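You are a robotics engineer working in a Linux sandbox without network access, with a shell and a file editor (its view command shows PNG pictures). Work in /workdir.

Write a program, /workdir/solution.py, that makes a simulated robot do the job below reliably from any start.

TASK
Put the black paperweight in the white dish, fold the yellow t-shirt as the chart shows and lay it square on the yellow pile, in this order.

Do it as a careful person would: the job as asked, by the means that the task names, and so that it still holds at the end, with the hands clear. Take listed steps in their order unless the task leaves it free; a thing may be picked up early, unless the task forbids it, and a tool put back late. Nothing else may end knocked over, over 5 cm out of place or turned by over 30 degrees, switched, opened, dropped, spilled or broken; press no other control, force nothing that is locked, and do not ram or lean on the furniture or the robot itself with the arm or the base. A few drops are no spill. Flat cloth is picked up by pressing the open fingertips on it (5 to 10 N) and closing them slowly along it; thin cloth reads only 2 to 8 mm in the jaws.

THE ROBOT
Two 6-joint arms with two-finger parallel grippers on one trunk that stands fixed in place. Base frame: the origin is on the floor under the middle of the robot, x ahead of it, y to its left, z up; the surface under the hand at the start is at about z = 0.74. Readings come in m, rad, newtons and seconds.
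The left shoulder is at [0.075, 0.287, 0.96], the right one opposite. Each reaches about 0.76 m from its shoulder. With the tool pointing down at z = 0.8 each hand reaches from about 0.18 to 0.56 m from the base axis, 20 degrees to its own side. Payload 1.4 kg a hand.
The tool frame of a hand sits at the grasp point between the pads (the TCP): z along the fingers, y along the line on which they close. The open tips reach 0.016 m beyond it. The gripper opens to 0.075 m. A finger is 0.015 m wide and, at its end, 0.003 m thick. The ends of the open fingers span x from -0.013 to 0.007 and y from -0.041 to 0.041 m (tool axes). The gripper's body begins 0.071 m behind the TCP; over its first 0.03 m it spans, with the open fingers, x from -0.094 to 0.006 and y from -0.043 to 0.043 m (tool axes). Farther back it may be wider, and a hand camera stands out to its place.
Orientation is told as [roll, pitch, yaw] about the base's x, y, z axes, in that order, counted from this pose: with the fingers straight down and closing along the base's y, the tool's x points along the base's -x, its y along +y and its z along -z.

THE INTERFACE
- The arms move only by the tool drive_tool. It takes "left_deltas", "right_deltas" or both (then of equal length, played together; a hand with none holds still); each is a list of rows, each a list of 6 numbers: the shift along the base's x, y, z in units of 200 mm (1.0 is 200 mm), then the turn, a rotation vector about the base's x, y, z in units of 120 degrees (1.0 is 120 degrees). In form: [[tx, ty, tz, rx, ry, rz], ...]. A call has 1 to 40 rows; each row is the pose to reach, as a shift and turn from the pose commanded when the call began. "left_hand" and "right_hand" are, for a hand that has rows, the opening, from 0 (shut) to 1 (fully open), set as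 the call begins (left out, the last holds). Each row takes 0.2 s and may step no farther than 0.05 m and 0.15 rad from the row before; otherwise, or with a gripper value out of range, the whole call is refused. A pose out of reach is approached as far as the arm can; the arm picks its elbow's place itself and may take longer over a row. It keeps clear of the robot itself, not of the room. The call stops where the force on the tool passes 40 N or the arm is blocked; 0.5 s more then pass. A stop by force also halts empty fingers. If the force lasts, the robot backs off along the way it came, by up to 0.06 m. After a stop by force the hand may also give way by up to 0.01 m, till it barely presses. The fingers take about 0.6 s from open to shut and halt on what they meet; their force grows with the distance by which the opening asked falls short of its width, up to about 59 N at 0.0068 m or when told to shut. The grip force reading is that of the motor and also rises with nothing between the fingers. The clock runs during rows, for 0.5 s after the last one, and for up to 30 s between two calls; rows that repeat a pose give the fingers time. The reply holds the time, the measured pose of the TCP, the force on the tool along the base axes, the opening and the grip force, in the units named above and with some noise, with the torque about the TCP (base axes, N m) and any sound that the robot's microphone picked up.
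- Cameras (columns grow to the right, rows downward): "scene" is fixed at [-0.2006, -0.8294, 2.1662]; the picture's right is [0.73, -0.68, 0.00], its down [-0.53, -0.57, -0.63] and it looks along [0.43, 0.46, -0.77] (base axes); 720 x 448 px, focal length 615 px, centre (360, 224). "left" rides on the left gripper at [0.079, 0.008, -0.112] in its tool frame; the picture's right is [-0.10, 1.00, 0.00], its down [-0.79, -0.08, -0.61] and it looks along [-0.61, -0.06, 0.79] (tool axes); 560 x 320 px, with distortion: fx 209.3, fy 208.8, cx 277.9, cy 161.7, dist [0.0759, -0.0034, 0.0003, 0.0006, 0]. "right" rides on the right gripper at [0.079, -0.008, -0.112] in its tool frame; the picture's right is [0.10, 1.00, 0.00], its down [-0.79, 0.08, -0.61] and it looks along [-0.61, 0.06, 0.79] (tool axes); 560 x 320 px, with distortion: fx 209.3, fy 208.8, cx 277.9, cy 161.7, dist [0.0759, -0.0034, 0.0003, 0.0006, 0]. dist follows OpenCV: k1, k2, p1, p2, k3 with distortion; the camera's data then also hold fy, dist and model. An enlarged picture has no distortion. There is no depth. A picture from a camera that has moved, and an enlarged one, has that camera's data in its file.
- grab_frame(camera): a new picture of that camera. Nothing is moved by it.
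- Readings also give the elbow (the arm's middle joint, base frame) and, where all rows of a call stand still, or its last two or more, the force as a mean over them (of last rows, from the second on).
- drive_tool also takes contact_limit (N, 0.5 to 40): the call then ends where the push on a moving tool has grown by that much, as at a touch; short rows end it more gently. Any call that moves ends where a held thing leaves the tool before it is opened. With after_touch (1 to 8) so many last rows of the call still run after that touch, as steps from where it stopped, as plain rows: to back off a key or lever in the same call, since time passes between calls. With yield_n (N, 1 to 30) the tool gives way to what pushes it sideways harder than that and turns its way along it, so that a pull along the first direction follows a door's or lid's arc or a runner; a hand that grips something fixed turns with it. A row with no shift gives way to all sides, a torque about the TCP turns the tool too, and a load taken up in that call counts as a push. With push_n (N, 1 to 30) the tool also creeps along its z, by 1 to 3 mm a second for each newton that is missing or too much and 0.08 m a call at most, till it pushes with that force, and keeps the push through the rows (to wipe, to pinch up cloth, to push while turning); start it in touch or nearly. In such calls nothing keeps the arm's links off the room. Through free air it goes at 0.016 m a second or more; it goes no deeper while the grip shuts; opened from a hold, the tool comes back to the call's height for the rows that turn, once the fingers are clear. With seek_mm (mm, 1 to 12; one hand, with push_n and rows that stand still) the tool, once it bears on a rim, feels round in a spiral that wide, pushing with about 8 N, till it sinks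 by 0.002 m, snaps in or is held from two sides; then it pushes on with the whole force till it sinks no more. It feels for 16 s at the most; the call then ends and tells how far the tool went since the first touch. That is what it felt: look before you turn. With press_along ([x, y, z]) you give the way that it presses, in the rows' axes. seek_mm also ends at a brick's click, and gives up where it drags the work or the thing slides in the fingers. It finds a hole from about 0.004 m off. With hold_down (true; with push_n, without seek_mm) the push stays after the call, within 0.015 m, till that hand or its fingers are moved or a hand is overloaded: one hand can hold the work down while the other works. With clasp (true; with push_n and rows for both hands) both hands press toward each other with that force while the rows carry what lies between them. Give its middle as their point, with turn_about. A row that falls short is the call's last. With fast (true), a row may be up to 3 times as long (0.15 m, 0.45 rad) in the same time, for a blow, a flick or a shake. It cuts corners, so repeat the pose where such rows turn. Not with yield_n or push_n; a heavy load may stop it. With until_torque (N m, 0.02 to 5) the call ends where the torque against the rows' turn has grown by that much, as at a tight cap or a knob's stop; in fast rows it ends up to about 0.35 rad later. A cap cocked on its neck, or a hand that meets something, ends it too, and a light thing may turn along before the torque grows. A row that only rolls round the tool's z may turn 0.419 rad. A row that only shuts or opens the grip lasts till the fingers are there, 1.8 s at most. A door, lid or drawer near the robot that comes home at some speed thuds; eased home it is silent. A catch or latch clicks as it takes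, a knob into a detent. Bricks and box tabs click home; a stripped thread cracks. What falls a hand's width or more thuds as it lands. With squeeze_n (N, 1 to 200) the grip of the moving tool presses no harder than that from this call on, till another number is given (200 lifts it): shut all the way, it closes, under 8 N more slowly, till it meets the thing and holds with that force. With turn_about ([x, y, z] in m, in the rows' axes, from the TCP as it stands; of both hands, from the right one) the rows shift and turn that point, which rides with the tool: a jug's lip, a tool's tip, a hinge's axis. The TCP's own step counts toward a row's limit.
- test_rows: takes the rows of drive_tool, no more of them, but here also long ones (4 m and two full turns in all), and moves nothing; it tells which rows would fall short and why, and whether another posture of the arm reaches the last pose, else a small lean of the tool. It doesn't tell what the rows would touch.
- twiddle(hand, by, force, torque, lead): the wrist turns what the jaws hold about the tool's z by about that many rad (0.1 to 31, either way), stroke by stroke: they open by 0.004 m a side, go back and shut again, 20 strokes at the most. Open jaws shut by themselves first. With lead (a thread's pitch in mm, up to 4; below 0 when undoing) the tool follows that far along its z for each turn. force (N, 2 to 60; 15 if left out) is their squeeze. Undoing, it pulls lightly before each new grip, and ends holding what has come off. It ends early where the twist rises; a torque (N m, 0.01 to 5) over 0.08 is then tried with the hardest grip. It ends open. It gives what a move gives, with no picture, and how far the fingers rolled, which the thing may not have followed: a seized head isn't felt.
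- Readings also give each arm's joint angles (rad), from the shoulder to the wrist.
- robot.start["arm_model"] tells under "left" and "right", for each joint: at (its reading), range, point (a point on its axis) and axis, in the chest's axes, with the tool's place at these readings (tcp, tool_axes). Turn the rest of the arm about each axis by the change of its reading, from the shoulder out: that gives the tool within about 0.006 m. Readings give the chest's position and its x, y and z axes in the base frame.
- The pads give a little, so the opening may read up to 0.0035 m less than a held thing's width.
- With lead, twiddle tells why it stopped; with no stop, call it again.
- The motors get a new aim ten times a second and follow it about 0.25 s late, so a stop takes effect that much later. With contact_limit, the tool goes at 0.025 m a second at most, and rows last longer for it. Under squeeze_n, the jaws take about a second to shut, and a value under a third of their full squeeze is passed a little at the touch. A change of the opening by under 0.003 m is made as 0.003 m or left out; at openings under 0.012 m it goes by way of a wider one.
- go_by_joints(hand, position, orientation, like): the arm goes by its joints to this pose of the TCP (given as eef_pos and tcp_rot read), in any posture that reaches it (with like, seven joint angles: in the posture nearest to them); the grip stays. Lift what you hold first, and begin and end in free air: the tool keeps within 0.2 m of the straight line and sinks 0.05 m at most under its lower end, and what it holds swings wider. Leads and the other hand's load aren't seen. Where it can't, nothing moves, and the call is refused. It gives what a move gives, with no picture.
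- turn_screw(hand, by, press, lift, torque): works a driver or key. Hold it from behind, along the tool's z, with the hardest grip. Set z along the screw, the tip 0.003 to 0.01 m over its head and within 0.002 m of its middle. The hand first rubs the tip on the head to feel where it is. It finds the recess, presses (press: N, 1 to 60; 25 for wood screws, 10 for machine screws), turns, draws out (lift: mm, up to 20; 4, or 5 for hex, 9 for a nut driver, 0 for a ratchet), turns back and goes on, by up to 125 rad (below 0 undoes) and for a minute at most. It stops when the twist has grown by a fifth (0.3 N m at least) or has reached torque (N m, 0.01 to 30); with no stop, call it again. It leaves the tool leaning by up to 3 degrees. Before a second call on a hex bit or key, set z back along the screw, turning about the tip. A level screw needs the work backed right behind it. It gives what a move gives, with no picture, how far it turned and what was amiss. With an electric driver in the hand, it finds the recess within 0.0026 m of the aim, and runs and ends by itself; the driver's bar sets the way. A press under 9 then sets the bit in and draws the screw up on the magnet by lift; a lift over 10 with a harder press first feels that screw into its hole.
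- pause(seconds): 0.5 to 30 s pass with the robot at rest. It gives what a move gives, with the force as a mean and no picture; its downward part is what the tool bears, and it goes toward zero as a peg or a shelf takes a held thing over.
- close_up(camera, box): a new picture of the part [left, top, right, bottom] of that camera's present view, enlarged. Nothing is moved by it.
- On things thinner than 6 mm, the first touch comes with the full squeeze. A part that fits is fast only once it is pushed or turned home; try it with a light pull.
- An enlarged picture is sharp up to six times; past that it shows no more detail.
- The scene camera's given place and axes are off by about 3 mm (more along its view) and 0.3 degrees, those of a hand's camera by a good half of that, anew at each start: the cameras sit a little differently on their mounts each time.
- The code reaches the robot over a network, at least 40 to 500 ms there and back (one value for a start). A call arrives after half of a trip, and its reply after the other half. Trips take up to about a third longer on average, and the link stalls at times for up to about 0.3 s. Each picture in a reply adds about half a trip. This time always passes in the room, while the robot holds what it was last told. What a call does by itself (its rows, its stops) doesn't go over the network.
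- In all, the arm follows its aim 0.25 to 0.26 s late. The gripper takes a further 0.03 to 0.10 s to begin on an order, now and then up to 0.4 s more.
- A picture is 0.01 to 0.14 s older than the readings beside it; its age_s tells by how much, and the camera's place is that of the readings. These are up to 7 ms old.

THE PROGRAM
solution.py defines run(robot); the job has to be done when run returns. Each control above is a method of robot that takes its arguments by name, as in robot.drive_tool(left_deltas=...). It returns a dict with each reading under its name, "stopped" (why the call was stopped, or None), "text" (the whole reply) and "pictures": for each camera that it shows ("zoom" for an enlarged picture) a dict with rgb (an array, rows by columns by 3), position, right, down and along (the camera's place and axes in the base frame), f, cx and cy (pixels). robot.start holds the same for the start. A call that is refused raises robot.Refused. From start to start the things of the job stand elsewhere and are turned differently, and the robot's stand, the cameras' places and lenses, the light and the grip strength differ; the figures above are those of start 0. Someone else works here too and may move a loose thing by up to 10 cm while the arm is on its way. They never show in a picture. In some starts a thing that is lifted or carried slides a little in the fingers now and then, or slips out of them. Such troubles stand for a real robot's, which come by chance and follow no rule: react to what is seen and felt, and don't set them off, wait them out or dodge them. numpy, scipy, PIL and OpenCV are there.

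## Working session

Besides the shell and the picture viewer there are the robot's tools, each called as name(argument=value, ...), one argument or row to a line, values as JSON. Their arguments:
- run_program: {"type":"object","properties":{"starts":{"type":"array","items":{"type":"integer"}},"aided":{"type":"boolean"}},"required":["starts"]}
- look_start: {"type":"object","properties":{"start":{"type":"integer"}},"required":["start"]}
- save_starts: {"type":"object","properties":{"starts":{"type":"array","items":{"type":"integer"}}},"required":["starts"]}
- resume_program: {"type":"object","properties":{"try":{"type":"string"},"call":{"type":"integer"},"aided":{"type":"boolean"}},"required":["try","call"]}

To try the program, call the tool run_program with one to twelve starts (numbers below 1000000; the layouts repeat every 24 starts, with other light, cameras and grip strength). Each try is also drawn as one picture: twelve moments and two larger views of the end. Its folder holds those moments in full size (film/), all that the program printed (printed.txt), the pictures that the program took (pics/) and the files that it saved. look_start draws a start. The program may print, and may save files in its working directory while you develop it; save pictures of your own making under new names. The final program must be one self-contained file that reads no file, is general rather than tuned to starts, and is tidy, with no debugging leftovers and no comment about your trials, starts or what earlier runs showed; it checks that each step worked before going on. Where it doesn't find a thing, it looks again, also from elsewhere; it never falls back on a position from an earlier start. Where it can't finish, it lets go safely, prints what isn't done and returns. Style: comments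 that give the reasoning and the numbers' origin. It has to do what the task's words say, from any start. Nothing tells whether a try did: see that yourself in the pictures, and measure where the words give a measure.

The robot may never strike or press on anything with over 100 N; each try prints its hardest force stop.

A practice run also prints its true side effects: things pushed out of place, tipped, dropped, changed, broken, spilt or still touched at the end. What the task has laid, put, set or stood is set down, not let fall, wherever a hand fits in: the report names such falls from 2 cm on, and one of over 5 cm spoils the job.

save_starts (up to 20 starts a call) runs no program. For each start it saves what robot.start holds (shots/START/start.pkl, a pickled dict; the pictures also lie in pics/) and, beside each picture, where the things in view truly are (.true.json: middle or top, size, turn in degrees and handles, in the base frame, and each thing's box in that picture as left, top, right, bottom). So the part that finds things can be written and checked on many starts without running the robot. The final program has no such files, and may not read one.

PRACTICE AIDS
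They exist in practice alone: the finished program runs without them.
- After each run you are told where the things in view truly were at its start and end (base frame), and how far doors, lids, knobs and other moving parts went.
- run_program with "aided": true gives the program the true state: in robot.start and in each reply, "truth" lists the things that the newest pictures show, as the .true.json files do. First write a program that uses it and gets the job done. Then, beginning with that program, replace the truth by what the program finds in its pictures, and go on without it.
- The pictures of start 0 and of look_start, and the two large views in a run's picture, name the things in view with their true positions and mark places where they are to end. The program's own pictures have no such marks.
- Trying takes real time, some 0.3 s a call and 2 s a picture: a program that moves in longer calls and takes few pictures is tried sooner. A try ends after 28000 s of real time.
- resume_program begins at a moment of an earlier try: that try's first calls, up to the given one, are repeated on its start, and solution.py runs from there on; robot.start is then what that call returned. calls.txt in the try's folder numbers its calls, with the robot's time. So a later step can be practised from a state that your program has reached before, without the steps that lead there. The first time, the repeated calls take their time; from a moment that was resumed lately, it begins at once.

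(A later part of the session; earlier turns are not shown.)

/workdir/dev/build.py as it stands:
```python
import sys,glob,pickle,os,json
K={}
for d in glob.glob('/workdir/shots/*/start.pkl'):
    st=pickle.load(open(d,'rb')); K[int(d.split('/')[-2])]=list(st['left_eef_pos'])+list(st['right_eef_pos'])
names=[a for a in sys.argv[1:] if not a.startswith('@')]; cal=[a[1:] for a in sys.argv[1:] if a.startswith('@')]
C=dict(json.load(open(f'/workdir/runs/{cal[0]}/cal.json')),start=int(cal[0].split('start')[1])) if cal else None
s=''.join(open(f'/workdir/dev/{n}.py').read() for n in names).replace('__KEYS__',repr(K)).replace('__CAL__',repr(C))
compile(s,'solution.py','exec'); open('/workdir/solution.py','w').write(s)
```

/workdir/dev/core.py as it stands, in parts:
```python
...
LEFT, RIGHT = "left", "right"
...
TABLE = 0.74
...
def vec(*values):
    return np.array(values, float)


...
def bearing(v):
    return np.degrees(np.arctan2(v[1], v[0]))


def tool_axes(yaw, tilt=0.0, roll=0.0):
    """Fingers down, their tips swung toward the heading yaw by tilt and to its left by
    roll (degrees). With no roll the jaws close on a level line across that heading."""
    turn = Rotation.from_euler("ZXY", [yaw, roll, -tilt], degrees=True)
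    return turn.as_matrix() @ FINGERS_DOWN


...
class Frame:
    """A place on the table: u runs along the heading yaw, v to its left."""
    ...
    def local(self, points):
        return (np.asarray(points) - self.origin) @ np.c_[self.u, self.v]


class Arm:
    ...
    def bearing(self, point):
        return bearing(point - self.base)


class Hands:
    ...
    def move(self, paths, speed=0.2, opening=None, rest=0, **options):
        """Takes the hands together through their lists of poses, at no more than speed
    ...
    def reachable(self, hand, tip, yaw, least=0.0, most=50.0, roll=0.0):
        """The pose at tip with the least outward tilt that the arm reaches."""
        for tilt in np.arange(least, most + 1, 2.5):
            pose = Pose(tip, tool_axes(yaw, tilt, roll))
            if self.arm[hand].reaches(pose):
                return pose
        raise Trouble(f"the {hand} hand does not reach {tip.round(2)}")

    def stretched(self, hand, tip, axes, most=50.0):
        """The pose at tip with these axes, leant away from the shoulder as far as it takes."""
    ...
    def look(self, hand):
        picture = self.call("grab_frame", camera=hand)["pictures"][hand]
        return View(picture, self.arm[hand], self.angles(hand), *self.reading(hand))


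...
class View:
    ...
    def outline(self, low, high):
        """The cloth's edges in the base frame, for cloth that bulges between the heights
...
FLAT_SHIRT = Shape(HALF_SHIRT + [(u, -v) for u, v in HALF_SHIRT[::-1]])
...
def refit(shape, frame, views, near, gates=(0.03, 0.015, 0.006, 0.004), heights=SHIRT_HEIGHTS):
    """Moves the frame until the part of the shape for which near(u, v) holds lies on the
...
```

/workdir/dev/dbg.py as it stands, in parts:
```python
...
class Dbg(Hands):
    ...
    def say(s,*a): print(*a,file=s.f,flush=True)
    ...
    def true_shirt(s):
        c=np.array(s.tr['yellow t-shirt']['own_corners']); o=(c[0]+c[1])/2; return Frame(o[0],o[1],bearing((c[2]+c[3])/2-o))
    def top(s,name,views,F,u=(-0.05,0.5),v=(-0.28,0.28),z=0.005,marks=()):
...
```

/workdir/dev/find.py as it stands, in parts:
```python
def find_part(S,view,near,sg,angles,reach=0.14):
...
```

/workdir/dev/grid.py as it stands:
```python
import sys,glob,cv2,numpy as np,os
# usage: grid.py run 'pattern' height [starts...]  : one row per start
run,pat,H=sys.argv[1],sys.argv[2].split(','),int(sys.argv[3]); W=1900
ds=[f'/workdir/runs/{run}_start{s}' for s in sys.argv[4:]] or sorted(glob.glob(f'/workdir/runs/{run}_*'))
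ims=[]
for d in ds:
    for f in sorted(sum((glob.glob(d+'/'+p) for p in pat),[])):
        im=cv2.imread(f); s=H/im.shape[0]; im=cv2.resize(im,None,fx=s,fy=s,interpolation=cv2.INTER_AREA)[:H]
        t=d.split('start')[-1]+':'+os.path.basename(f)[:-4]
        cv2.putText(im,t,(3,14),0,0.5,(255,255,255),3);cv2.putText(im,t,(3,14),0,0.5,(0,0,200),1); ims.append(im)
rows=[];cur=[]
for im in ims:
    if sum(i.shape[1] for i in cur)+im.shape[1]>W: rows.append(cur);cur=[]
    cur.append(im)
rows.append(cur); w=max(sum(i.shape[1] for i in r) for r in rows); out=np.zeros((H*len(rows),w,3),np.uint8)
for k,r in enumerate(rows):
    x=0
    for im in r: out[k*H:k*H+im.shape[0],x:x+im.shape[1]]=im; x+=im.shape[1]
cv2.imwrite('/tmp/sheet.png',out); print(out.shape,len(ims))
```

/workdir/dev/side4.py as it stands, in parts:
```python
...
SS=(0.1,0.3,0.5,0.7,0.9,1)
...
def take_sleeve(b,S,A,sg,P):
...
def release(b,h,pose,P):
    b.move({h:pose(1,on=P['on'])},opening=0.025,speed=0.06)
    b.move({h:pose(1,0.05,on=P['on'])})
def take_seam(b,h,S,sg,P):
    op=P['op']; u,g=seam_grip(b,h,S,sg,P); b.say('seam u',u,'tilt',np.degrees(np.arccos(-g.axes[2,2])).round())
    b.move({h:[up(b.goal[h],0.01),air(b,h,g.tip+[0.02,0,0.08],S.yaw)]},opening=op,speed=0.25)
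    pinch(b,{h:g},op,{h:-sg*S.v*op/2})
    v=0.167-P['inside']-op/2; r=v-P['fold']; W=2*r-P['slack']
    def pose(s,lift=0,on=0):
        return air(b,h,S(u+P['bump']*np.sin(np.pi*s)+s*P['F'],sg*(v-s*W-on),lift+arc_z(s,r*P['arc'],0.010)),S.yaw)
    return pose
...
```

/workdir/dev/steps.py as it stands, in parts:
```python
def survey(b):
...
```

View /tmp/sheet.png

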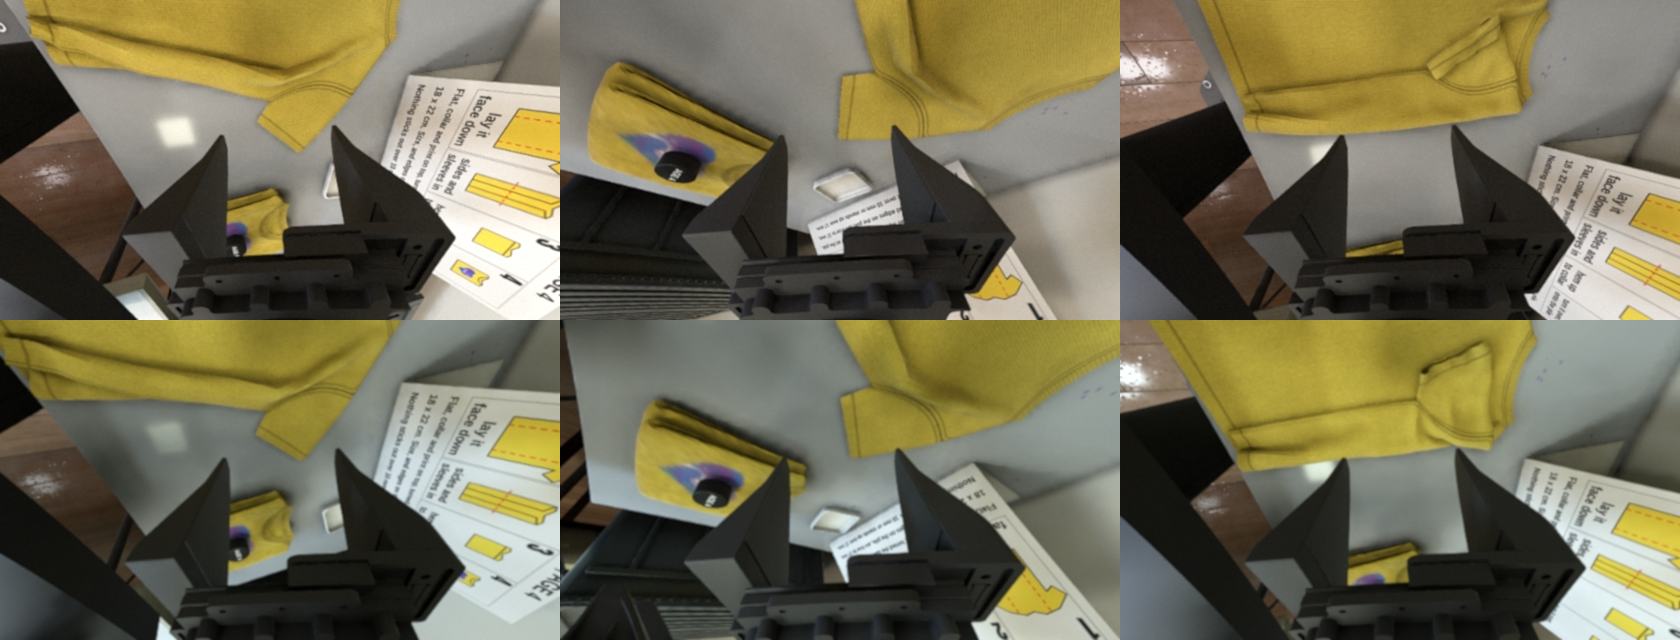

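```bash
cd /workdir; cat > dev/side5.py <<'E'
def whole_view(b,S,v=0.03):
    p=S(0.21,v,0.2); p[0]=min(p[0],0.46)
    b.move({LEFT:b.stretched(LEFT,p,tool_axes(-90,-12))},opening=0.075,rest=1,speed=0.3); return b.look(LEFT)
def tstate(b,S,tag):
    t=b.tr['yellow t-shirt']; b.say('   T',tag,(S.local(np.array(t['own_corners']+[t['neck']]))*1e3).round().astype(int).tolist(),t['top_z'])
def profile(w,S,us=(0.02,0.06,0.1,0.15,0.2,0.25,0.3,0.35,0.4)):
    p,n,_=w.outline(TABLE+0.003,TABLE+0.006); L=S.local(p); N=S.local(S.origin+n); out=[]
    for sg in (1,-1):
        r=[]
        for u in us:
            k=(abs(L[:,0]-u)<0.01)&(sg*N[:,1]>0.7)&(sg*L[:,1]>0.03)&(sg*L[:,1]<0.16); r.append(np.median(L[k,1])*1e3 if k.any() else np.nan)
        out.append(r)
    return np.array(out)
def draw(b,name,w,S,sg=0): b.top(name,[w],S,marks=[[(0,0.091),(0.43,0.091),(0.43,-0.091),(0,-0.091)]],u=(-0.03,0.47),v=(-0.14+0.1*sg,0.14+0.1*sg))
def body_part(sg):
    return (lambda u,v:v>-0.06) if sg<0 else (lambda u,v:(abs(v)<0.075)&(u>0.4))
def fold_side(b,S,sg,P):
    S0=S
    c=take_seam(b,LEFT,S,sg,dict(P,fold=P['cfold']))
    b.move({LEFT:[c(t) for t in SS]},speed=0.12,tag='over'); release(b,LEFT,c,P)
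    w=whole_view(b,S,0.03+0.04*(sg>0)); tstate(b,S0,'corner'); draw(b,'a',w,S,0.5*sg)
    C,n=refit(FLAT_SHIRT,S,[w],lambda u,v:(sg*v<0.075)&(v>-0.075)&(u>0.38)); neck=C(0.434,0)
    b.say('collar',(S.local(neck)-[0.434,0])*1e3,round(C.yaw-S.yaw,1),round(n,2))
    B=Frame(*(S.origin+S.v*S.local(neck)[1]*P['follow'])[:2],S.yaw)
    p=S(*vec(0.22,0.21*sg),0.14); d=p-b.arm[LEFT].base; r=np.linalg.norm(d[:2]); p[:2]-=d[:2]/r*max(0,r-0.5)
    b.move({LEFT:[b.reachable(LEFT,p,b.arm[LEFT].bearing(p))]},opening=0.075,rest=1,speed=0.3)
    A,n1=find_part(S,b.look(LEFT),lambda u,v:(sg*v>0.19),sg,range(-10,40,7)); b.say('sleeve',round(n1,2),(S.local(A(0.31,sg*0.23))-[0.31,sg*0.23])*1e3,round(A.yaw-S.yaw,1))
    s=take_sleeve(b,B,A,sg,P)
    b.move({LEFT:[s(t) for t in SS]},speed=0.12,tag='over'); release(b,LEFT,s,P)
    if sg<0:
        w=whole_view(b,S); S,n=refit(FLAT_SHIRT,S,[w,whole_view(b,S,0.17)],lambda u,v:v>-0.04); b.say('S',S0.local(S.origin)*1e3,round(S.yaw-S0.yaw,1),round(n,2))
    else:
        w=whole_view(b,S,0.04); C,n=refit(FLAT_SHIRT,S,[w],lambda u,v:(abs(v)<0.07)&(u>0.4)); neck=C(0.434,0)
        pr=profile(w,S); mid=pr.mean(0); k=~np.isnan(mid); a=np.polyfit(np.array((0.02,0.06,0.1,0.15,0.2,0.25,0.3,0.35,0.4))[k],mid[k]/1e3,1)
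        F=Frame(0,0,S.yaw+np.degrees(a[0])); S=Frame(*(neck-0.434*F.u)[:2],F.yaw)
    tstate(b,S0,'sleeve'); draw(b,'b',w,S); pr=profile(w,S); b.say('PROFILE',sg,pr[1].round(),*((pr[0].round(),(pr[0]-pr[1]).round()) if sg>0 else ()))
    return S
E
cat > dev/e18.py <<'E'

def run(robot):
    b=Dbg(robot); b.pics=False
    P=dict(op=0.03,along=0.035,inside=0.016,slack=0.005,arc=0.9,sarc=0.9,on=0.035,end=0.015,u=0.025,xmin=0.19,fold=0.091,cfold=0.096,bump=0.0,F=0,follow=1)
    P.update({24:dict(F=0.01),3:dict(F=0.01,end=0.025),6:dict(F=-0.01),9:dict(end=0.005),1:{},5:dict(bump=0.02),
      27:dict(along=0.02),30:dict(F=0.01,cfold=0.102),33:dict(sarc=0.7),4:{},29:dict(F=-0.01,end=0.0),2:{}}.get(b.start,{}))
    S=survey(b); S=b.true_shirt(); b.move({RIGHT:b.reachable(RIGHT,vec(0.3,-0.42,0.95),-20)},speed=0.3)
    for sg in (-1,1): S=fold_side(b,S,sg,P)
E
python3 dev/build.py core dbg steps find side4 side5 e18 && echo ok
```

```text
ok
```

run_program(
  starts=[24,3,6,9,1,5,27,30,33,4,29,2],
  aided=true,
)

```text
start 24: the program ran to its end; ended at 106 s after 59 calls; force stops 0; side effects: none; picture: runs/027_start24/film.png
truly, at the start (base frame, m): black paperweight middle [0.394, -0.251, 0.794], turned -94.0 degrees; tee dish top [0.63, -0.291, 0.744], turned -110.0 degrees; yellow t-shirt middle [0.498, 0.137, 0.742], its own corners (two of the hem, then the upper outer ends) [[0.277, -0.042, 0.742], [0.257, 0.29, 0.742], [0.598, 0.396, 0.743], [0.627, -0.108, 0.743]], the middle of its top edge [0.701, 0.149, 0.742], 100% lying open; folded yellow t-shirt middle [0.411, -0.255, 0.771], turned -92.0 degrees; folded yellow t-shirt middle [0.41, -0.254, 0.75], turned -95.0 degrees; white dish middle [0.63, -0.291, 0.748], turned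 -110.0 degrees
truly, at the end (base frame, m): black paperweight middle [0.394, -0.251, 0.794], turned -94.0 degrees; tee dish top [0.63, -0.291, 0.744], turned -110.0 degrees; yellow t-shirt middle [0.49, 0.13, 0.749], its own corners (two of the hem, then the upper outer ends) [[0.292, 0.121, 0.746], [0.291, 0.152, 0.745], [0.627, 0.073, 0.759], [0.623, 0.181, 0.749]], the middle of its top edge [0.679, 0.13, 0.742], 45% lying open; folded yellow t-shirt middle [0.411, -0.255, 0.771], turned -92.0 degrees; folded yellow t-shirt middle [0.41, -0.254, 0.75], turned -95.0 degrees; tote lid middle [0.545, -0.725, 0.886], turned 180.0 degrees; white dish middle [0.63, -0.291, 0.748], turned -110.0 degrees; cup divider middle [0.439, 0.58, 0.778], turned -90.0 degrees

start 3: the program ran to its end; ended at 106 s after 59 calls; force stops 0; side effects: none; picture: runs/027_start3/film.png
truly, at the start (base frame, m): black paperweight middle [0.343, -0.277, 0.794], turned -95.0 degrees; tee dish top [0.623, -0.18, 0.744], turned -86.0 degrees; yellow t-shirt middle [0.441, 0.171, 0.742], its own corners (two of the hem, then the upper outer ends) [[0.206, 0.01, 0.742], [0.214, 0.342, 0.742], [0.562, 0.42, 0.743], [0.55, -0.084, 0.743]], the middle of its top edge [0.644, 0.166, 0.742], 100% lying open; folded yellow t-shirt middle [0.36, -0.282, 0.771], turned -94.0 degrees; folded yellow t-shirt middle [0.359, -0.282, 0.75], turned -96.0 degrees; white dish middle [0.623, -0.18, 0.748], turned -86.0 degrees; folding chart middle [0.8, -0.22, 0.873], turned -90.0 degrees
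truly, at the end (base frame, m): black paperweight middle [0.343, -0.277, 0.794], turned -95.0 degrees; tee dish top [0.623, -0.18, 0.744], turned -86.0 degrees; yellow t-shirt middle [0.437, 0.167, 0.749], its own corners (two of the hem, then the upper outer ends) [[0.232, 0.131, 0.748], [0.243, 0.182, 0.746], [0.567, 0.104, 0.762], [0.576, 0.188, 0.752]], the middle of its top edge [0.623, 0.166, 0.742], 42% lying open; folded yellow t-shirt middle [0.36, -0.282, 0.771], turned -94.0 degrees; folded yellow t-shirt middle [0.359, -0.282, 0.75], turned -96.0 degrees; tote lid middle [0.495, -0.725, 0.886], turned 180.0 degrees; storage tote middle [0.495, -0.725, 0.737], turned 180.0 degrees

start 6: the program ran to its end; ended at 106 s after 59 calls; force stops 0; side effects: none; picture: runs/027_start6/film.png
truly, at the start (base frame, m): black paperweight middle [0.339, -0.265, 0.794], turned -93.0 degrees; tee dish top [0.595, -0.228, 0.744], turned -75.0 degrees; yellow t-shirt middle [0.451, 0.155, 0.742], its own corners (two of the hem, then the upper outer ends) [[0.226, -0.019, 0.742], [0.214, 0.313, 0.742], [0.557, 0.411, 0.743], [0.575, -0.093, 0.743]], the middle of its top edge [0.654, 0.162, 0.742], 100% lying open; folded yellow t-shirt middle [0.357, -0.269, 0.771], turned -92.0 degrees; folded yellow t-shirt middle [0.355, -0.268, 0.75], turned -94.0 degrees; white dish middle [0.595, -0.228, 0.748], turned -75.0 degrees
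truly, at the end (base frame, m): black paperweight middle [0.339, -0.265, 0.794], turned -93.0 degrees; tee dish top [0.595, -0.228, 0.744], turned -75.0 degrees; yellow t-shirt middle [0.441, 0.162, 0.748], its own corners (two of the hem, then the upper outer ends) [[0.28, 0.02, 0.742], [0.226, 0.208, 0.746], [0.578, 0.154, 0.771], [0.574, 0.16, 0.754]], the middle of its top edge [0.626, 0.163, 0.742], 54% lying open; folded yellow t-shirt middle [0.357, -0.269, 0.771], turned -92.0 degrees; folded yellow t-shirt middle [0.355, -0.268, 0.75], turned -94.0 degrees; tote lid middle [0.495, -0.725, 0.886], turned 180.0 degrees; white dish middle [0.595, -0.228, 0.748], turned -75.0 degrees; storage tote middle [0.495, -0.725, 0.737], turned 180.0 degrees

start 9: the program ran to its end; ended at 91 s after 59 calls; force stops 0; side effects: none; picture: runs/027_start9/film.png
truly, at the start (base frame, m): black paperweight middle [0.338, -0.316, 0.794], turned -94.0 degrees; tee dish top [0.555, -0.308, 0.744], turned -91.0 degrees; yellow t-shirt middle [0.476, 0.14, 0.742], its own corners (two of the hem, then the upper outer ends) [[0.245, -0.027, 0.742], [0.245, 0.306, 0.742], [0.591, 0.392, 0.743], [0.591, -0.113, 0.743]], the middle of its top edge [0.679, 0.14, 0.742], 100% lying open; folded yellow t-shirt middle [0.355, -0.321, 0.771], turned -93.0 degrees; folded yellow t-shirt middle [0.354, -0.32, 0.75], turned -95.0 degrees; white dish middle [0.555, -0.308, 0.748], turned -91.0 degrees
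truly, at the end (base frame, m): black paperweight middle [0.338, -0.316, 0.794], turned -94.0 degrees; yellow t-shirt middle [0.472, 0.145, 0.747], its own corners (two of the hem, then the upper outer ends) [[0.245, 0.108, 0.759], [0.294, 0.294, 0.746], [0.587, 0.09, 0.76], [0.583, 0.204, 0.752]], the middle of its top edge [0.667, 0.138, 0.742], 53% lying open; folded yellow t-shirt middle [0.355, -0.321, 0.771], turned -93.0 degrees; folded yellow t-shirt middle [0.354, -0.32, 0.75], turned -95.0 degrees; white dish middle [0.555, -0.308, 0.748], turned -91.0 degrees; tote lid middle [0.495, -0.725, 0.886], turned 180.0 degrees

start 1: the program ran to its end; ended at 97 s after 59 calls; force stops 0; side effects: none; picture: runs/027_start1/film.png
truly, at the start (base frame, m): black paperweight middle [0.3, -0.251, 0.794], turned -91.0 degrees; tee dish top [0.535, -0.192, 0.744], turned -72.0 degrees; yellow t-shirt middle [0.426, 0.14, 0.742], its own corners (two of the hem, then the upper outer ends) [[0.195, -0.027, 0.742], [0.195, 0.306, 0.742], [0.541, 0.392, 0.743], [0.541, -0.113, 0.743]], the middle of its top edge [0.629, 0.14, 0.742], 100% lying open; folded yellow t-shirt middle [0.318, -0.255, 0.771], turned -90.0 degrees; folded yellow t-shirt middle [0.316, -0.252, 0.75], turned -92.0 degrees; white dish middle [0.535, -0.192, 0.748], turned -72.0 degrees
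truly, at the end (base frame, m): black paperweight middle [0.3, -0.251, 0.794], turned -91.0 degrees; tee dish top [0.535, -0.192, 0.744], turned -72.0 degrees; yellow t-shirt middle [0.41, 0.136, 0.747], its own corners (two of the hem, then the upper outer ends) [[0.191, 0.109, 0.758], [0.207, 0.183, 0.756], [0.532, 0.083, 0.754], [0.509, 0.184, 0.752]], the middle of its top edge [0.605, 0.135, 0.742], 52% lying open; folded yellow t-shirt middle [0.318, -0.255, 0.771], turned -90.0 degrees; folded yellow t-shirt middle [0.316, -0.252, 0.75], turned -92.0 degrees; tote lid middle [0.445, -0.725, 0.886], turned 180.0 degrees; white dish middle [0.535, -0.192, 0.748], turned -72.0 degrees; storage tote middle [0.445, -0.725, 0.737], turned 180.0 degrees; cup divider middle [0.339, 0.58, 0.778], turned -90.0 degrees; cup divider middle [0.299, 0.58, 0.778], turned -90.0 degrees

start 5: the program ran to its end; ended at 98 s after 59 calls; force stops 0; side effects: none; picture: runs/027_start5/film.png
truly, at the start (base frame, m): black paperweight middle [0.389, -0.257, 0.794], turned -89.0 degrees; tee dish top [0.652, -0.187, 0.744], turned -100.0 degrees; yellow t-shirt middle [0.512, 0.146, 0.742], its own corners (two of the hem, then the upper outer ends) [[0.28, -0.02, 0.742], [0.281, 0.313, 0.742], [0.628, 0.398, 0.743], [0.626, -0.107, 0.743]], the middle of its top edge [0.715, 0.145, 0.742], 100% lying open; folded yellow t-shirt middle [0.407, -0.259, 0.771], turned -88.0 degrees; folded yellow t-shirt middle [0.405, -0.255, 0.75], turned -90.0 degrees
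truly, at the end (base frame, m): black paperweight middle [0.389, -0.257, 0.794], turned -89.0 degrees; tee dish top [0.652, -0.187, 0.744], turned -100.0 degrees; yellow t-shirt middle [0.52, 0.129, 0.748], its own corners (two of the hem, then the upper outer ends) [[0.297, 0.112, 0.75], [0.324, 0.219, 0.758], [0.598, 0.094, 0.768], [0.639, 0.126, 0.753]], the middle of its top edge [0.712, 0.096, 0.742], 57% lying open; folded yellow t-shirt middle [0.407, -0.259, 0.771], turned -88.0 degrees; folded yellow t-shirt middle [0.405, -0.255, 0.75], turned -90.0 degrees; tote lid middle [0.545, -0.725, 0.886], turned 180.0 degrees; cup divider middle [0.399, 0.58, 0.778], turned -90.0 degrees; cup divider middle [0.359, 0.58, 0.778], turned -90.0 degrees; divider block middle [0.4, 0.58, 0.75], turned -90.0 degrees

start 27: the program ran to its end; ended at 99 s after 59 calls; force stops 0; side effects: none; picture: runs/027_start27/film.png
truly, at the start (base frame, m): black paperweight middle [0.343, -0.277, 0.794], turned -95.0 degrees; tee dish top [0.623, -0.18, 0.744], turned -86.0 degrees; yellow t-shirt middle [0.441, 0.171, 0.742], its own corners (two of the hem, then the upper outer ends) [[0.206, 0.01, 0.742], [0.214, 0.342, 0.742], [0.562, 0.42, 0.743], [0.55, -0.084, 0.743]], the middle of its top edge [0.644, 0.166, 0.742], 100% lying open; folded yellow t-shirt middle [0.36, -0.282, 0.771], turned -94.0 degrees; folded yellow t-shirt middle [0.359, -0.282, 0.75], turned -96.0 degrees; tote lid middle [0.495, -0.725, 0.886], turned 180.0 degrees; storage tote middle [0.495, -0.725, 0.737], turned 180.0 degrees
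truly, at the end (base frame, m): black paperweight middle [0.343, -0.277, 0.794], turned -95.0 degrees; tee dish top [0.623, -0.18, 0.744], turned -86.0 degrees; yellow t-shirt middle [0.429, 0.176, 0.748], its own corners (two of the hem, then the upper outer ends) [[0.214, 0.14, 0.757], [0.231, 0.205, 0.748], [0.546, 0.127, 0.757], [0.53, 0.218, 0.756]], the middle of its top edge [0.627, 0.178, 0.742], 52% lying open; folded yellow t-shirt middle [0.36, -0.282, 0.771], turned -94.0 degrees; folded yellow t-shirt middle [0.359, -0.282, 0.75], turned -96.0 degrees; tote lid middle [0.495, -0.725, 0.886], turned 180.0 degrees; cup divider middle [0.389, 0.58, 0.778], turned -90.0 degrees; cup divider middle [0.349, 0.58, 0.778], turned -90.0 degrees; cup divider middle [0.309, 0.58, 0.778], turned -90.0 degrees; divider block middle [0.35, 0.58, 0.75], turned -90.0 degrees; storage tote middle [0.495, -0.725, 0.737], turned 180.0 degrees

start 30: the program ran to its end; ended at 99 s after 59 calls; force stops 0; side effects: none; picture: runs/027_start30/film.png
truly, at the start (base frame, m): black paperweight middle [0.339, -0.265, 0.794], turned -93.0 degrees; tee dish top [0.595, -0.228, 0.744], turned -75.0 degrees; yellow t-shirt middle [0.451, 0.155, 0.742], its own corners (two of the hem, then the upper outer ends) [[0.226, -0.019, 0.742], [0.214, 0.313, 0.742], [0.557, 0.411, 0.743], [0.575, -0.093, 0.743]], the middle of its top edge [0.654, 0.162, 0.742], 100% lying open; folded yellow t-shirt middle [0.357, -0.269, 0.771], turned -92.0 degrees; folded yellow t-shirt middle [0.355, -0.268, 0.75], turned -94.0 degrees; tote lid middle [0.495, -0.725, 0.886], turned 180.0 degrees; red paint tube middle [0.01, -0.823, 0.83], turned 83.0 degrees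; storage tote middle [0.495, -0.725, 0.737], turned 180.0 degrees
truly, at the end (base frame, m): black paperweight middle [0.339, -0.265, 0.794], turned -93.0 degrees; tee dish top [0.595, -0.228, 0.744], turned -75.0 degrees; yellow t-shirt middle [0.448, 0.16, 0.749], its own corners (two of the hem, then the upper outer ends) [[0.269, 0.014, 0.742], [0.251, 0.189, 0.755], [0.575, 0.106, 0.76], [0.583, 0.194, 0.753]], the middle of its top edge [0.637, 0.177, 0.742], 50% lying open; folded yellow t-shirt middle [0.357, -0.269, 0.771], turned -92.0 degrees; folded yellow t-shirt middle [0.355, -0.268, 0.75], turned -94.0 degrees; tote lid middle [0.495, -0.725, 0.886], turned 180.0 degrees; white dish middle [0.595, -0.228, 0.748], turned -75.0 degrees; cup divider middle [0.389, 0.58, 0.778], turned -90.0 degrees; divider block middle [0.35, 0.58, 0.75], turned -90.0 degrees

start 33: the program ran to its end; ended at 92 s after 59 calls; force stops 0; side effects: none; picture: runs/027_start33/film.png
truly, at the start (base frame, m): black paperweight middle [0.338, -0.316, 0.794], turned -94.0 degrees; tee dish top [0.555, -0.308, 0.744], turned -91.0 degrees; yellow t-shirt middle [0.476, 0.14, 0.742], its own corners (two of the hem, then the upper outer ends) [[0.245, -0.027, 0.742], [0.245, 0.306, 0.742], [0.591, 0.392, 0.743], [0.591, -0.113, 0.743]], the middle of its top edge [0.679, 0.14, 0.742], 100% lying open; folded yellow t-shirt middle [0.355, -0.321, 0.771], turned -93.0 degrees; folded yellow t-shirt middle [0.354, -0.32, 0.75], turned -95.0 degrees; white dish middle [0.555, -0.308, 0.748], turned -91.0 degrees; folding chart middle [0.773, -0.216, 0.873], turned -95.0 degrees
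truly, at the end (base frame, m): black paperweight middle [0.338, -0.316, 0.794], turned -94.0 degrees; tee dish top [0.555, -0.308, 0.744], turned -91.0 degrees; yellow t-shirt middle [0.475, 0.144, 0.748], its own corners (two of the hem, then the upper outer ends) [[0.255, 0.096, 0.746], [0.253, 0.205, 0.746], [0.589, 0.091, 0.765], [0.603, 0.198, 0.754]], the middle of its top edge [0.67, 0.146, 0.742], 49% lying open; folded yellow t-shirt middle [0.355, -0.321, 0.771], turned -93.0 degrees; folded yellow t-shirt middle [0.354, -0.32, 0.75], turned -95.0 degrees; white dish middle [0.555, -0.308, 0.748], turned -91.0 degrees; tote lid middle [0.495, -0.725, 0.886], turned 180.0 degrees

start 4: the program ran to its end; ended at 107 s after 59 calls; force stops 0; side effects: none; picture: runs/027_start4/film.png
truly, at the start (base frame, m): black paperweight middle [0.335, -0.295, 0.794], turned -90.0 degrees; tee dish top [0.564, -0.333, 0.744], turned -71.0 degrees; yellow t-shirt middle [0.447, 0.089, 0.742], its own corners (two of the hem, then the upper outer ends) [[0.217, -0.08, 0.742], [0.214, 0.253, 0.742], [0.56, 0.342, 0.743], [0.564, -0.163, 0.743]], the middle of its top edge [0.65, 0.091, 0.742], 100% lying open; folded yellow t-shirt middle [0.353, -0.298, 0.771], turned -89.0 degrees; folded yellow t-shirt middle [0.352, -0.295, 0.75], turned -91.0 degrees; white dish middle [0.564, -0.333, 0.748], turned -71.0 degrees; folding chart middle [0.762, -0.267, 0.873], turned -91.0 degrees
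truly, at the end (base frame, m): black paperweight middle [0.335, -0.295, 0.794], turned -90.0 degrees; yellow t-shirt middle [0.434, 0.085, 0.748], its own corners (two of the hem, then the upper outer ends) [[0.213, 0.047, 0.756], [0.235, 0.111, 0.746], [0.561, 0.029, 0.762], [0.548, 0.14, 0.755]], the middle of its top edge [0.625, 0.092, 0.742], 49% lying open; folded yellow t-shirt middle [0.353, -0.298, 0.771], turned -89.0 degrees; folded yellow t-shirt middle [0.352, -0.295, 0.75], turned -91.0 degrees; white dish middle [0.564, -0.333, 0.748], turned -71.0 degrees; tote lid middle [0.495, -0.775, 0.886], turned 180.0 degrees; cup divider middle [0.389, 0.53, 0.778], turned -90.0 degrees; cup divider middle [0.349, 0.53, 0.778], turned -90.0 degrees; cup divider middle [0.309, 0.53, 0.778], turned -90.0 degrees; divider block middle [0.35, 0.53, 0.75], turned -90.0 degrees

start 29: the program ran to its end; ended at 98 s after 59 calls; force stops 0; side effects: none; picture: runs/027_start29/film.png
truly, at the start (base frame, m): black paperweight middle [0.389, -0.257, 0.794], turned -89.0 degrees; tee dish top [0.652, -0.187, 0.744], turned -100.0 degrees; yellow t-shirt middle [0.512, 0.146, 0.742], its own corners (two of the hem, then the upper outer ends) [[0.28, -0.02, 0.742], [0.281, 0.313, 0.742], [0.628, 0.398, 0.743], [0.626, -0.107, 0.743]], the middle of its top edge [0.715, 0.145, 0.742], 100% lying open; folded yellow t-shirt middle [0.407, -0.259, 0.771], turned -88.0 degrees; folded yellow t-shirt middle [0.405, -0.255, 0.75], turned -90.0 degrees; white dish middle [0.652, -0.187, 0.748], turned -100.0 degrees
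truly, at the end (base frame, m): black paperweight middle [0.389, -0.257, 0.794], turned -89.0 degrees; tee dish top [0.652, -0.187, 0.744], turned -100.0 degrees; yellow t-shirt middle [0.49, 0.151, 0.747], its own corners (two of the hem, then the upper outer ends) [[0.267, 0.109, 0.758], [0.266, 0.194, 0.759], [0.592, 0.109, 0.77], [0.593, 0.215, 0.756]], the middle of its top edge [0.689, 0.155, 0.742], 52% lying open; folded yellow t-shirt middle [0.407, -0.259, 0.771], turned -88.0 degrees; folded yellow t-shirt middle [0.405, -0.255, 0.75], turned -90.0 degrees; tote lid middle [0.545, -0.725, 0.886], turned 180.0 degrees; cup divider middle [0.439, 0.58, 0.778], turned -90.0 degrees; cup divider middle [0.399, 0.58, 0.778], turned -90.0 degrees; cup divider middle [0.359, 0.58, 0.778], turned -90.0 degrees; divider block middle [0.4, 0.58, 0.75], turned -90.0 degrees

start 2: the program ran to its end; ended at 98 s after 59 calls; force stops 0; side effects: none; picture: runs/027_start2/film.png
truly, at the start (base frame, m): black paperweight middle [0.296, -0.272, 0.794], turned -87.0 degrees; tee dish top [0.536, -0.19, 0.744], turned -103.0 degrees; yellow t-shirt middle [0.41, 0.156, 0.742], its own corners (two of the hem, then the upper outer ends) [[0.175, -0.005, 0.742], [0.183, 0.328, 0.742], [0.531, 0.405, 0.743], [0.519, -0.099, 0.743]], the middle of its top edge [0.613, 0.151, 0.742], 100% lying open; folded yellow t-shirt middle [0.314, -0.274, 0.771], turned -86.0 degrees; tote lid middle [0.445, -0.725, 0.886], turned 180.0 degrees; folded yellow t-shirt middle [0.315, -0.269, 0.75], turned -89.0 degrees; storage tote middle [0.445, -0.725, 0.737], turned 180.0 degrees; white dish middle [0.536, -0.19, 0.748], turned -103.0 degrees
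truly, at the end (base frame, m): black paperweight middle [0.296, -0.272, 0.794], turned -87.0 degrees; tee dish top [0.536, -0.19, 0.744], turned -103.0 degrees; yellow t-shirt middle [0.391, 0.149, 0.748], its own corners (two of the hem, then the upper outer ends) [[0.178, 0.14, 0.755], [0.196, 0.203, 0.75], [0.503, 0.082, 0.758], [0.514, 0.182, 0.75]], the middle of its top edge [0.581, 0.121, 0.742], 50% lying open; folded yellow t-shirt middle [0.314, -0.274, 0.771], turned -86.0 degrees; folded yellow t-shirt middle [0.315, -0.269, 0.75], turned -89.0 degrees; tote lid middle [0.445, -0.725, 0.886], turned 180.0 degrees; white dish middle [0.536, -0.19, 0.748], turned -103.0 degrees; storage tote middle [0.445, -0.725, 0.737], turned 180.0 degrees
```

```bash
cd /workdir; python3 dev/grid.py 027 '*_b.png' 420 24 3 6 9 1 5 27 30 33 4 29 2; for s in 24 3 6 9 1 5 27 30 33 4 29 2; do echo == $s; grep -E "PROFILE|!!|^sleeve|^collar" runs/027_start$s/log.txt | cut -c1-150 | sed 's/  */ /g; s/\. / /g' | sed 's/hand out of reach, approached as far as the arm can//' | tr '\n' ';' | cut -c1-620; echo; done
```

```text
(1260, 1880, 3) 24
== 24
collar [-15.1194 -10.3885] -2.9 0.69;sleeve 0.9 [-42.5889 7.3951] -9.3;PROFILE -1 [-55 -58 -63 -69 -75 -79 -82 nan -97.];collar [-6.5358 6.8489] -0.7 1.0;sleeve 1.0 [-15.3534 -5.7599] 6.7;PROFILE 1 [-52 -57 nan -70 -77 -81 -86 nan -99.] [51 58 65 72 78 82 87 94 99.] [104 115 nan 142 154 163 173 nan 197.];

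== 3
collar [-14.2044 -5.6966] -2.9 0.75;sleeve 1.0 [-35.8831 6.7086] -7.1;PROFILE -1 [-55 -59 nan -69 -73 -76 -76 nan -76.];collar [-9.7252 17.5286] 2.9 1.0;sleeve 1.0 [-27.0085 3.4652] 6.2;PROFILE 1 [-56 -58 nan -64 -68 -72 -77 nan -90.] [47 nan 61 nan 77 80 84 89 91.] [103 nan nan nan 144 152 161 nan 181.];

== 6
 !![16] left : row 4 (row 4: the arm would meet the robot's body; short by 0.008 m and 0.017 rad); !![17] left : row 1 (row 1: the arm would meet the robot's body; short by 0.008 m and 0.052 rad); !![18] left : row 1 (row 1: the arm would meet the robot's body; short by 0.022 m and 0.035 rad);collar [-21.617 -15.106] -8.5 0.76;sleeve 1.0 [-71.4202 16.7085] -14.4;PROFILE -1 [-95 nan nan -81 -80 -82 -84 nan -84.]; !![40] left : row 1 (row 1: the arm would meet the robot's body; short by 0.006 m and 0.0 rad); !![41] left : row 1 (row 1: the arm would meet the robot's body; short by 0.021 m and 0.087 rad); !![42] lef

== 9
 !![16] left : row 3 (row 3: the arm would meet the robot's body; short by 0.009 m and 0.017 rad);collar [-9.192 -2.6355] -1.5 0.72;sleeve 0.93 [-39.8124 20.432 ] -12.5;PROFILE -1 [-77 -77 nan -81 -79 -81 -83 nan -88.]; !![40] left : row 2 (row 2: the arm would meet the robot's body; short by 0.004 m and 0.0 rad); !![41] left : row 1 (row 1: the arm would meet the robot's body; short by 0.01 m and 0.017 rad); !![42] left : row 1 (row 1: the arm would meet the robot's body; short by 0.014 m and 0.017 rad);collar [-5.2605 4.6203] -2.1 1.0;sleeve 0.99 [0.2221 2.1856] -1.1;PROFILE 1 [-93 nan -95 -96 -93 -93 -92 nan -

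== 1
collar [-7.4604 -5.6715] -2.1 0.73;sleeve 0.91 [-27.003 -2.121] -10.5;PROFILE -1 [ -96 nan -105 -104 -103 -100 -98 nan -89.];collar [-2.9497 14.4077] 2.7 1.0;sleeve 1.0 [-26.796 -3.5929] 9.6;PROFILE 1 [ nan nan -91 -93 -94 -95 -96 nan nan] [82 86 91 95 95 95 96 97 97.] [ nan nan 182 188 189 189 191 nan nan];

== 5
collar [-16.2314 -10.9725] -5.1 0.76;sleeve 0.96 [-49.9404 -0.1015] -8.0;PROFILE -1 [-81 nan nan -82 -83 -84 -85 nan -92.];collar [-10.486 11.248] 1.8 1.0;sleeve 1.0 [-28.1146 -18.1464] 13.9;PROFILE 1 [-116 nan nan -115 -115 -114 -112 nan nan] [ 76 87 93 101 103 96 89 82 85.] [191 nan nan 216 218 210 201 ;

== 27
collar [-13.7175 -4.5669] -1.8 0.75;sleeve 1.0 [-33.8542 9.3627] -9.7;PROFILE -1 [-64 nan nan -88 -91 -90 -87 nan -83.];collar [-3.9082 14.9972] 2.7 1.0;sleeve 1.0 [-17.7974 2.8293] 7.2;PROFILE 1 [ -79 nan -106 -104 -105 -102 -98 nan -94.] [75 80 81 82 82 82 80 83 86.] [154 nan 187 186 188 184 179 nan 181.];

== 30
 !![16] left : row 3 (row 3: the arm would meet the robot's body; short by 0.004 m and 0.017 rad); !![17] left : row 1 (row 1: the arm would meet the robot's body; short by 0.01 m and 0.035 rad); !![18] left : row 1 (row 1: the arm would meet the robot's body; short by 0.024 m and 0.035 rad); !![19] left : row 6 (row 6: the arm would meet the robot's body; short by 0.018 m and 0.035 rad);collar [-14.6571 -5.6765] -2.5 0.69;sleeve 1.0 [-32.8331 2.337 ] -5.8;PROFILE -1 [ nan nan nan -100 -81 -82 -82 -83 -82.];collar [-7.8701 13.9626] 3.3 0.9;sleeve 1.0 [-4.9393 4.2621] 0.2;PROFILE 1 [ nan nan -99 -78 -67 -73 -76 -8

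== 33
 !![16] left : row 2 (row 2: the arm would meet the robot's body; short by 0.006 m and 0.0 rad); !![17] left : row 1 (row 1: the arm would meet the robot's body; short by 0.007 m and 0.017 rad); !![18] left : row 1 (row 1: the arm would meet the robot's body; short by 0.025 m and 0.035 rad); !![19] left : row 6 (row 6: the arm would meet the robot's body; short by 0.007 m and 0.017 rad);collar [-5.8654 -1.1351] -1.8 0.67;sleeve 0.88 [-13.5431 -2.4804] -1.9;PROFILE -1 [-73 -76 nan -80 -82 -83 -83 nan -89.]; !![40] left : row 2 (row 2: the arm would meet the robot's body; short by 0.006 m and 0.0 rad); !![41] left 

== 4
collar [-9.961 -6.8208] -3.6 0.74;sleeve 0.91 [-46.4606 13.5489] -11.6;PROFILE -1 [-92 -93 nan -93 -94 -93 -91 nan -91.];collar [-11.769 12.9953] 2.1 1.0;sleeve 1.0 [-28.5778 -0.8108] 7.1;PROFILE 1 [ nan nan nan -90 -89 -89 -90 nan -97.] [60 67 73 80 87 89 88 90 92.] [ nan nan nan 169 175 178 178 nan 188.];

== 29
collar [-13.7159 -11.6256] -4.2 0.74;sleeve 0.95 [-56.1402 12.5951] -12.2;PROFILE -1 [-88 nan nan -93 -90 -85 -78 nan -70.];collar [-12.2911 25.4561] 4.8 1.0;sleeve 1.0 [-50.4493 -17.0785] 18.1;PROFILE 1 [ nan -96 -97 -98 -99 -98 nan nan -99.] [105 105 102 100 98 97 94 90 88.] [ nan 200 199 198 197 195 nan nan 187.];

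== 2
collar [-13.7893 -11.8954] -5.4 0.77;sleeve 1.0 [-47.6653 1.3043] -8.9;PROFILE -1 [ nan -100 nan -92 -92 -91 -91 nan -94.];collar [-4.1729 11.5369] 1.6 1.0;sleeve 1.0 [-27.5081 -12.7456] 12.4;PROFILE 1 [-105 nan nan -92 -90 -91 -94 nan nan] [66 71 77 85 90 91 91 92 91.] [171 nan nan 177 180 182 185 nan nan];
```

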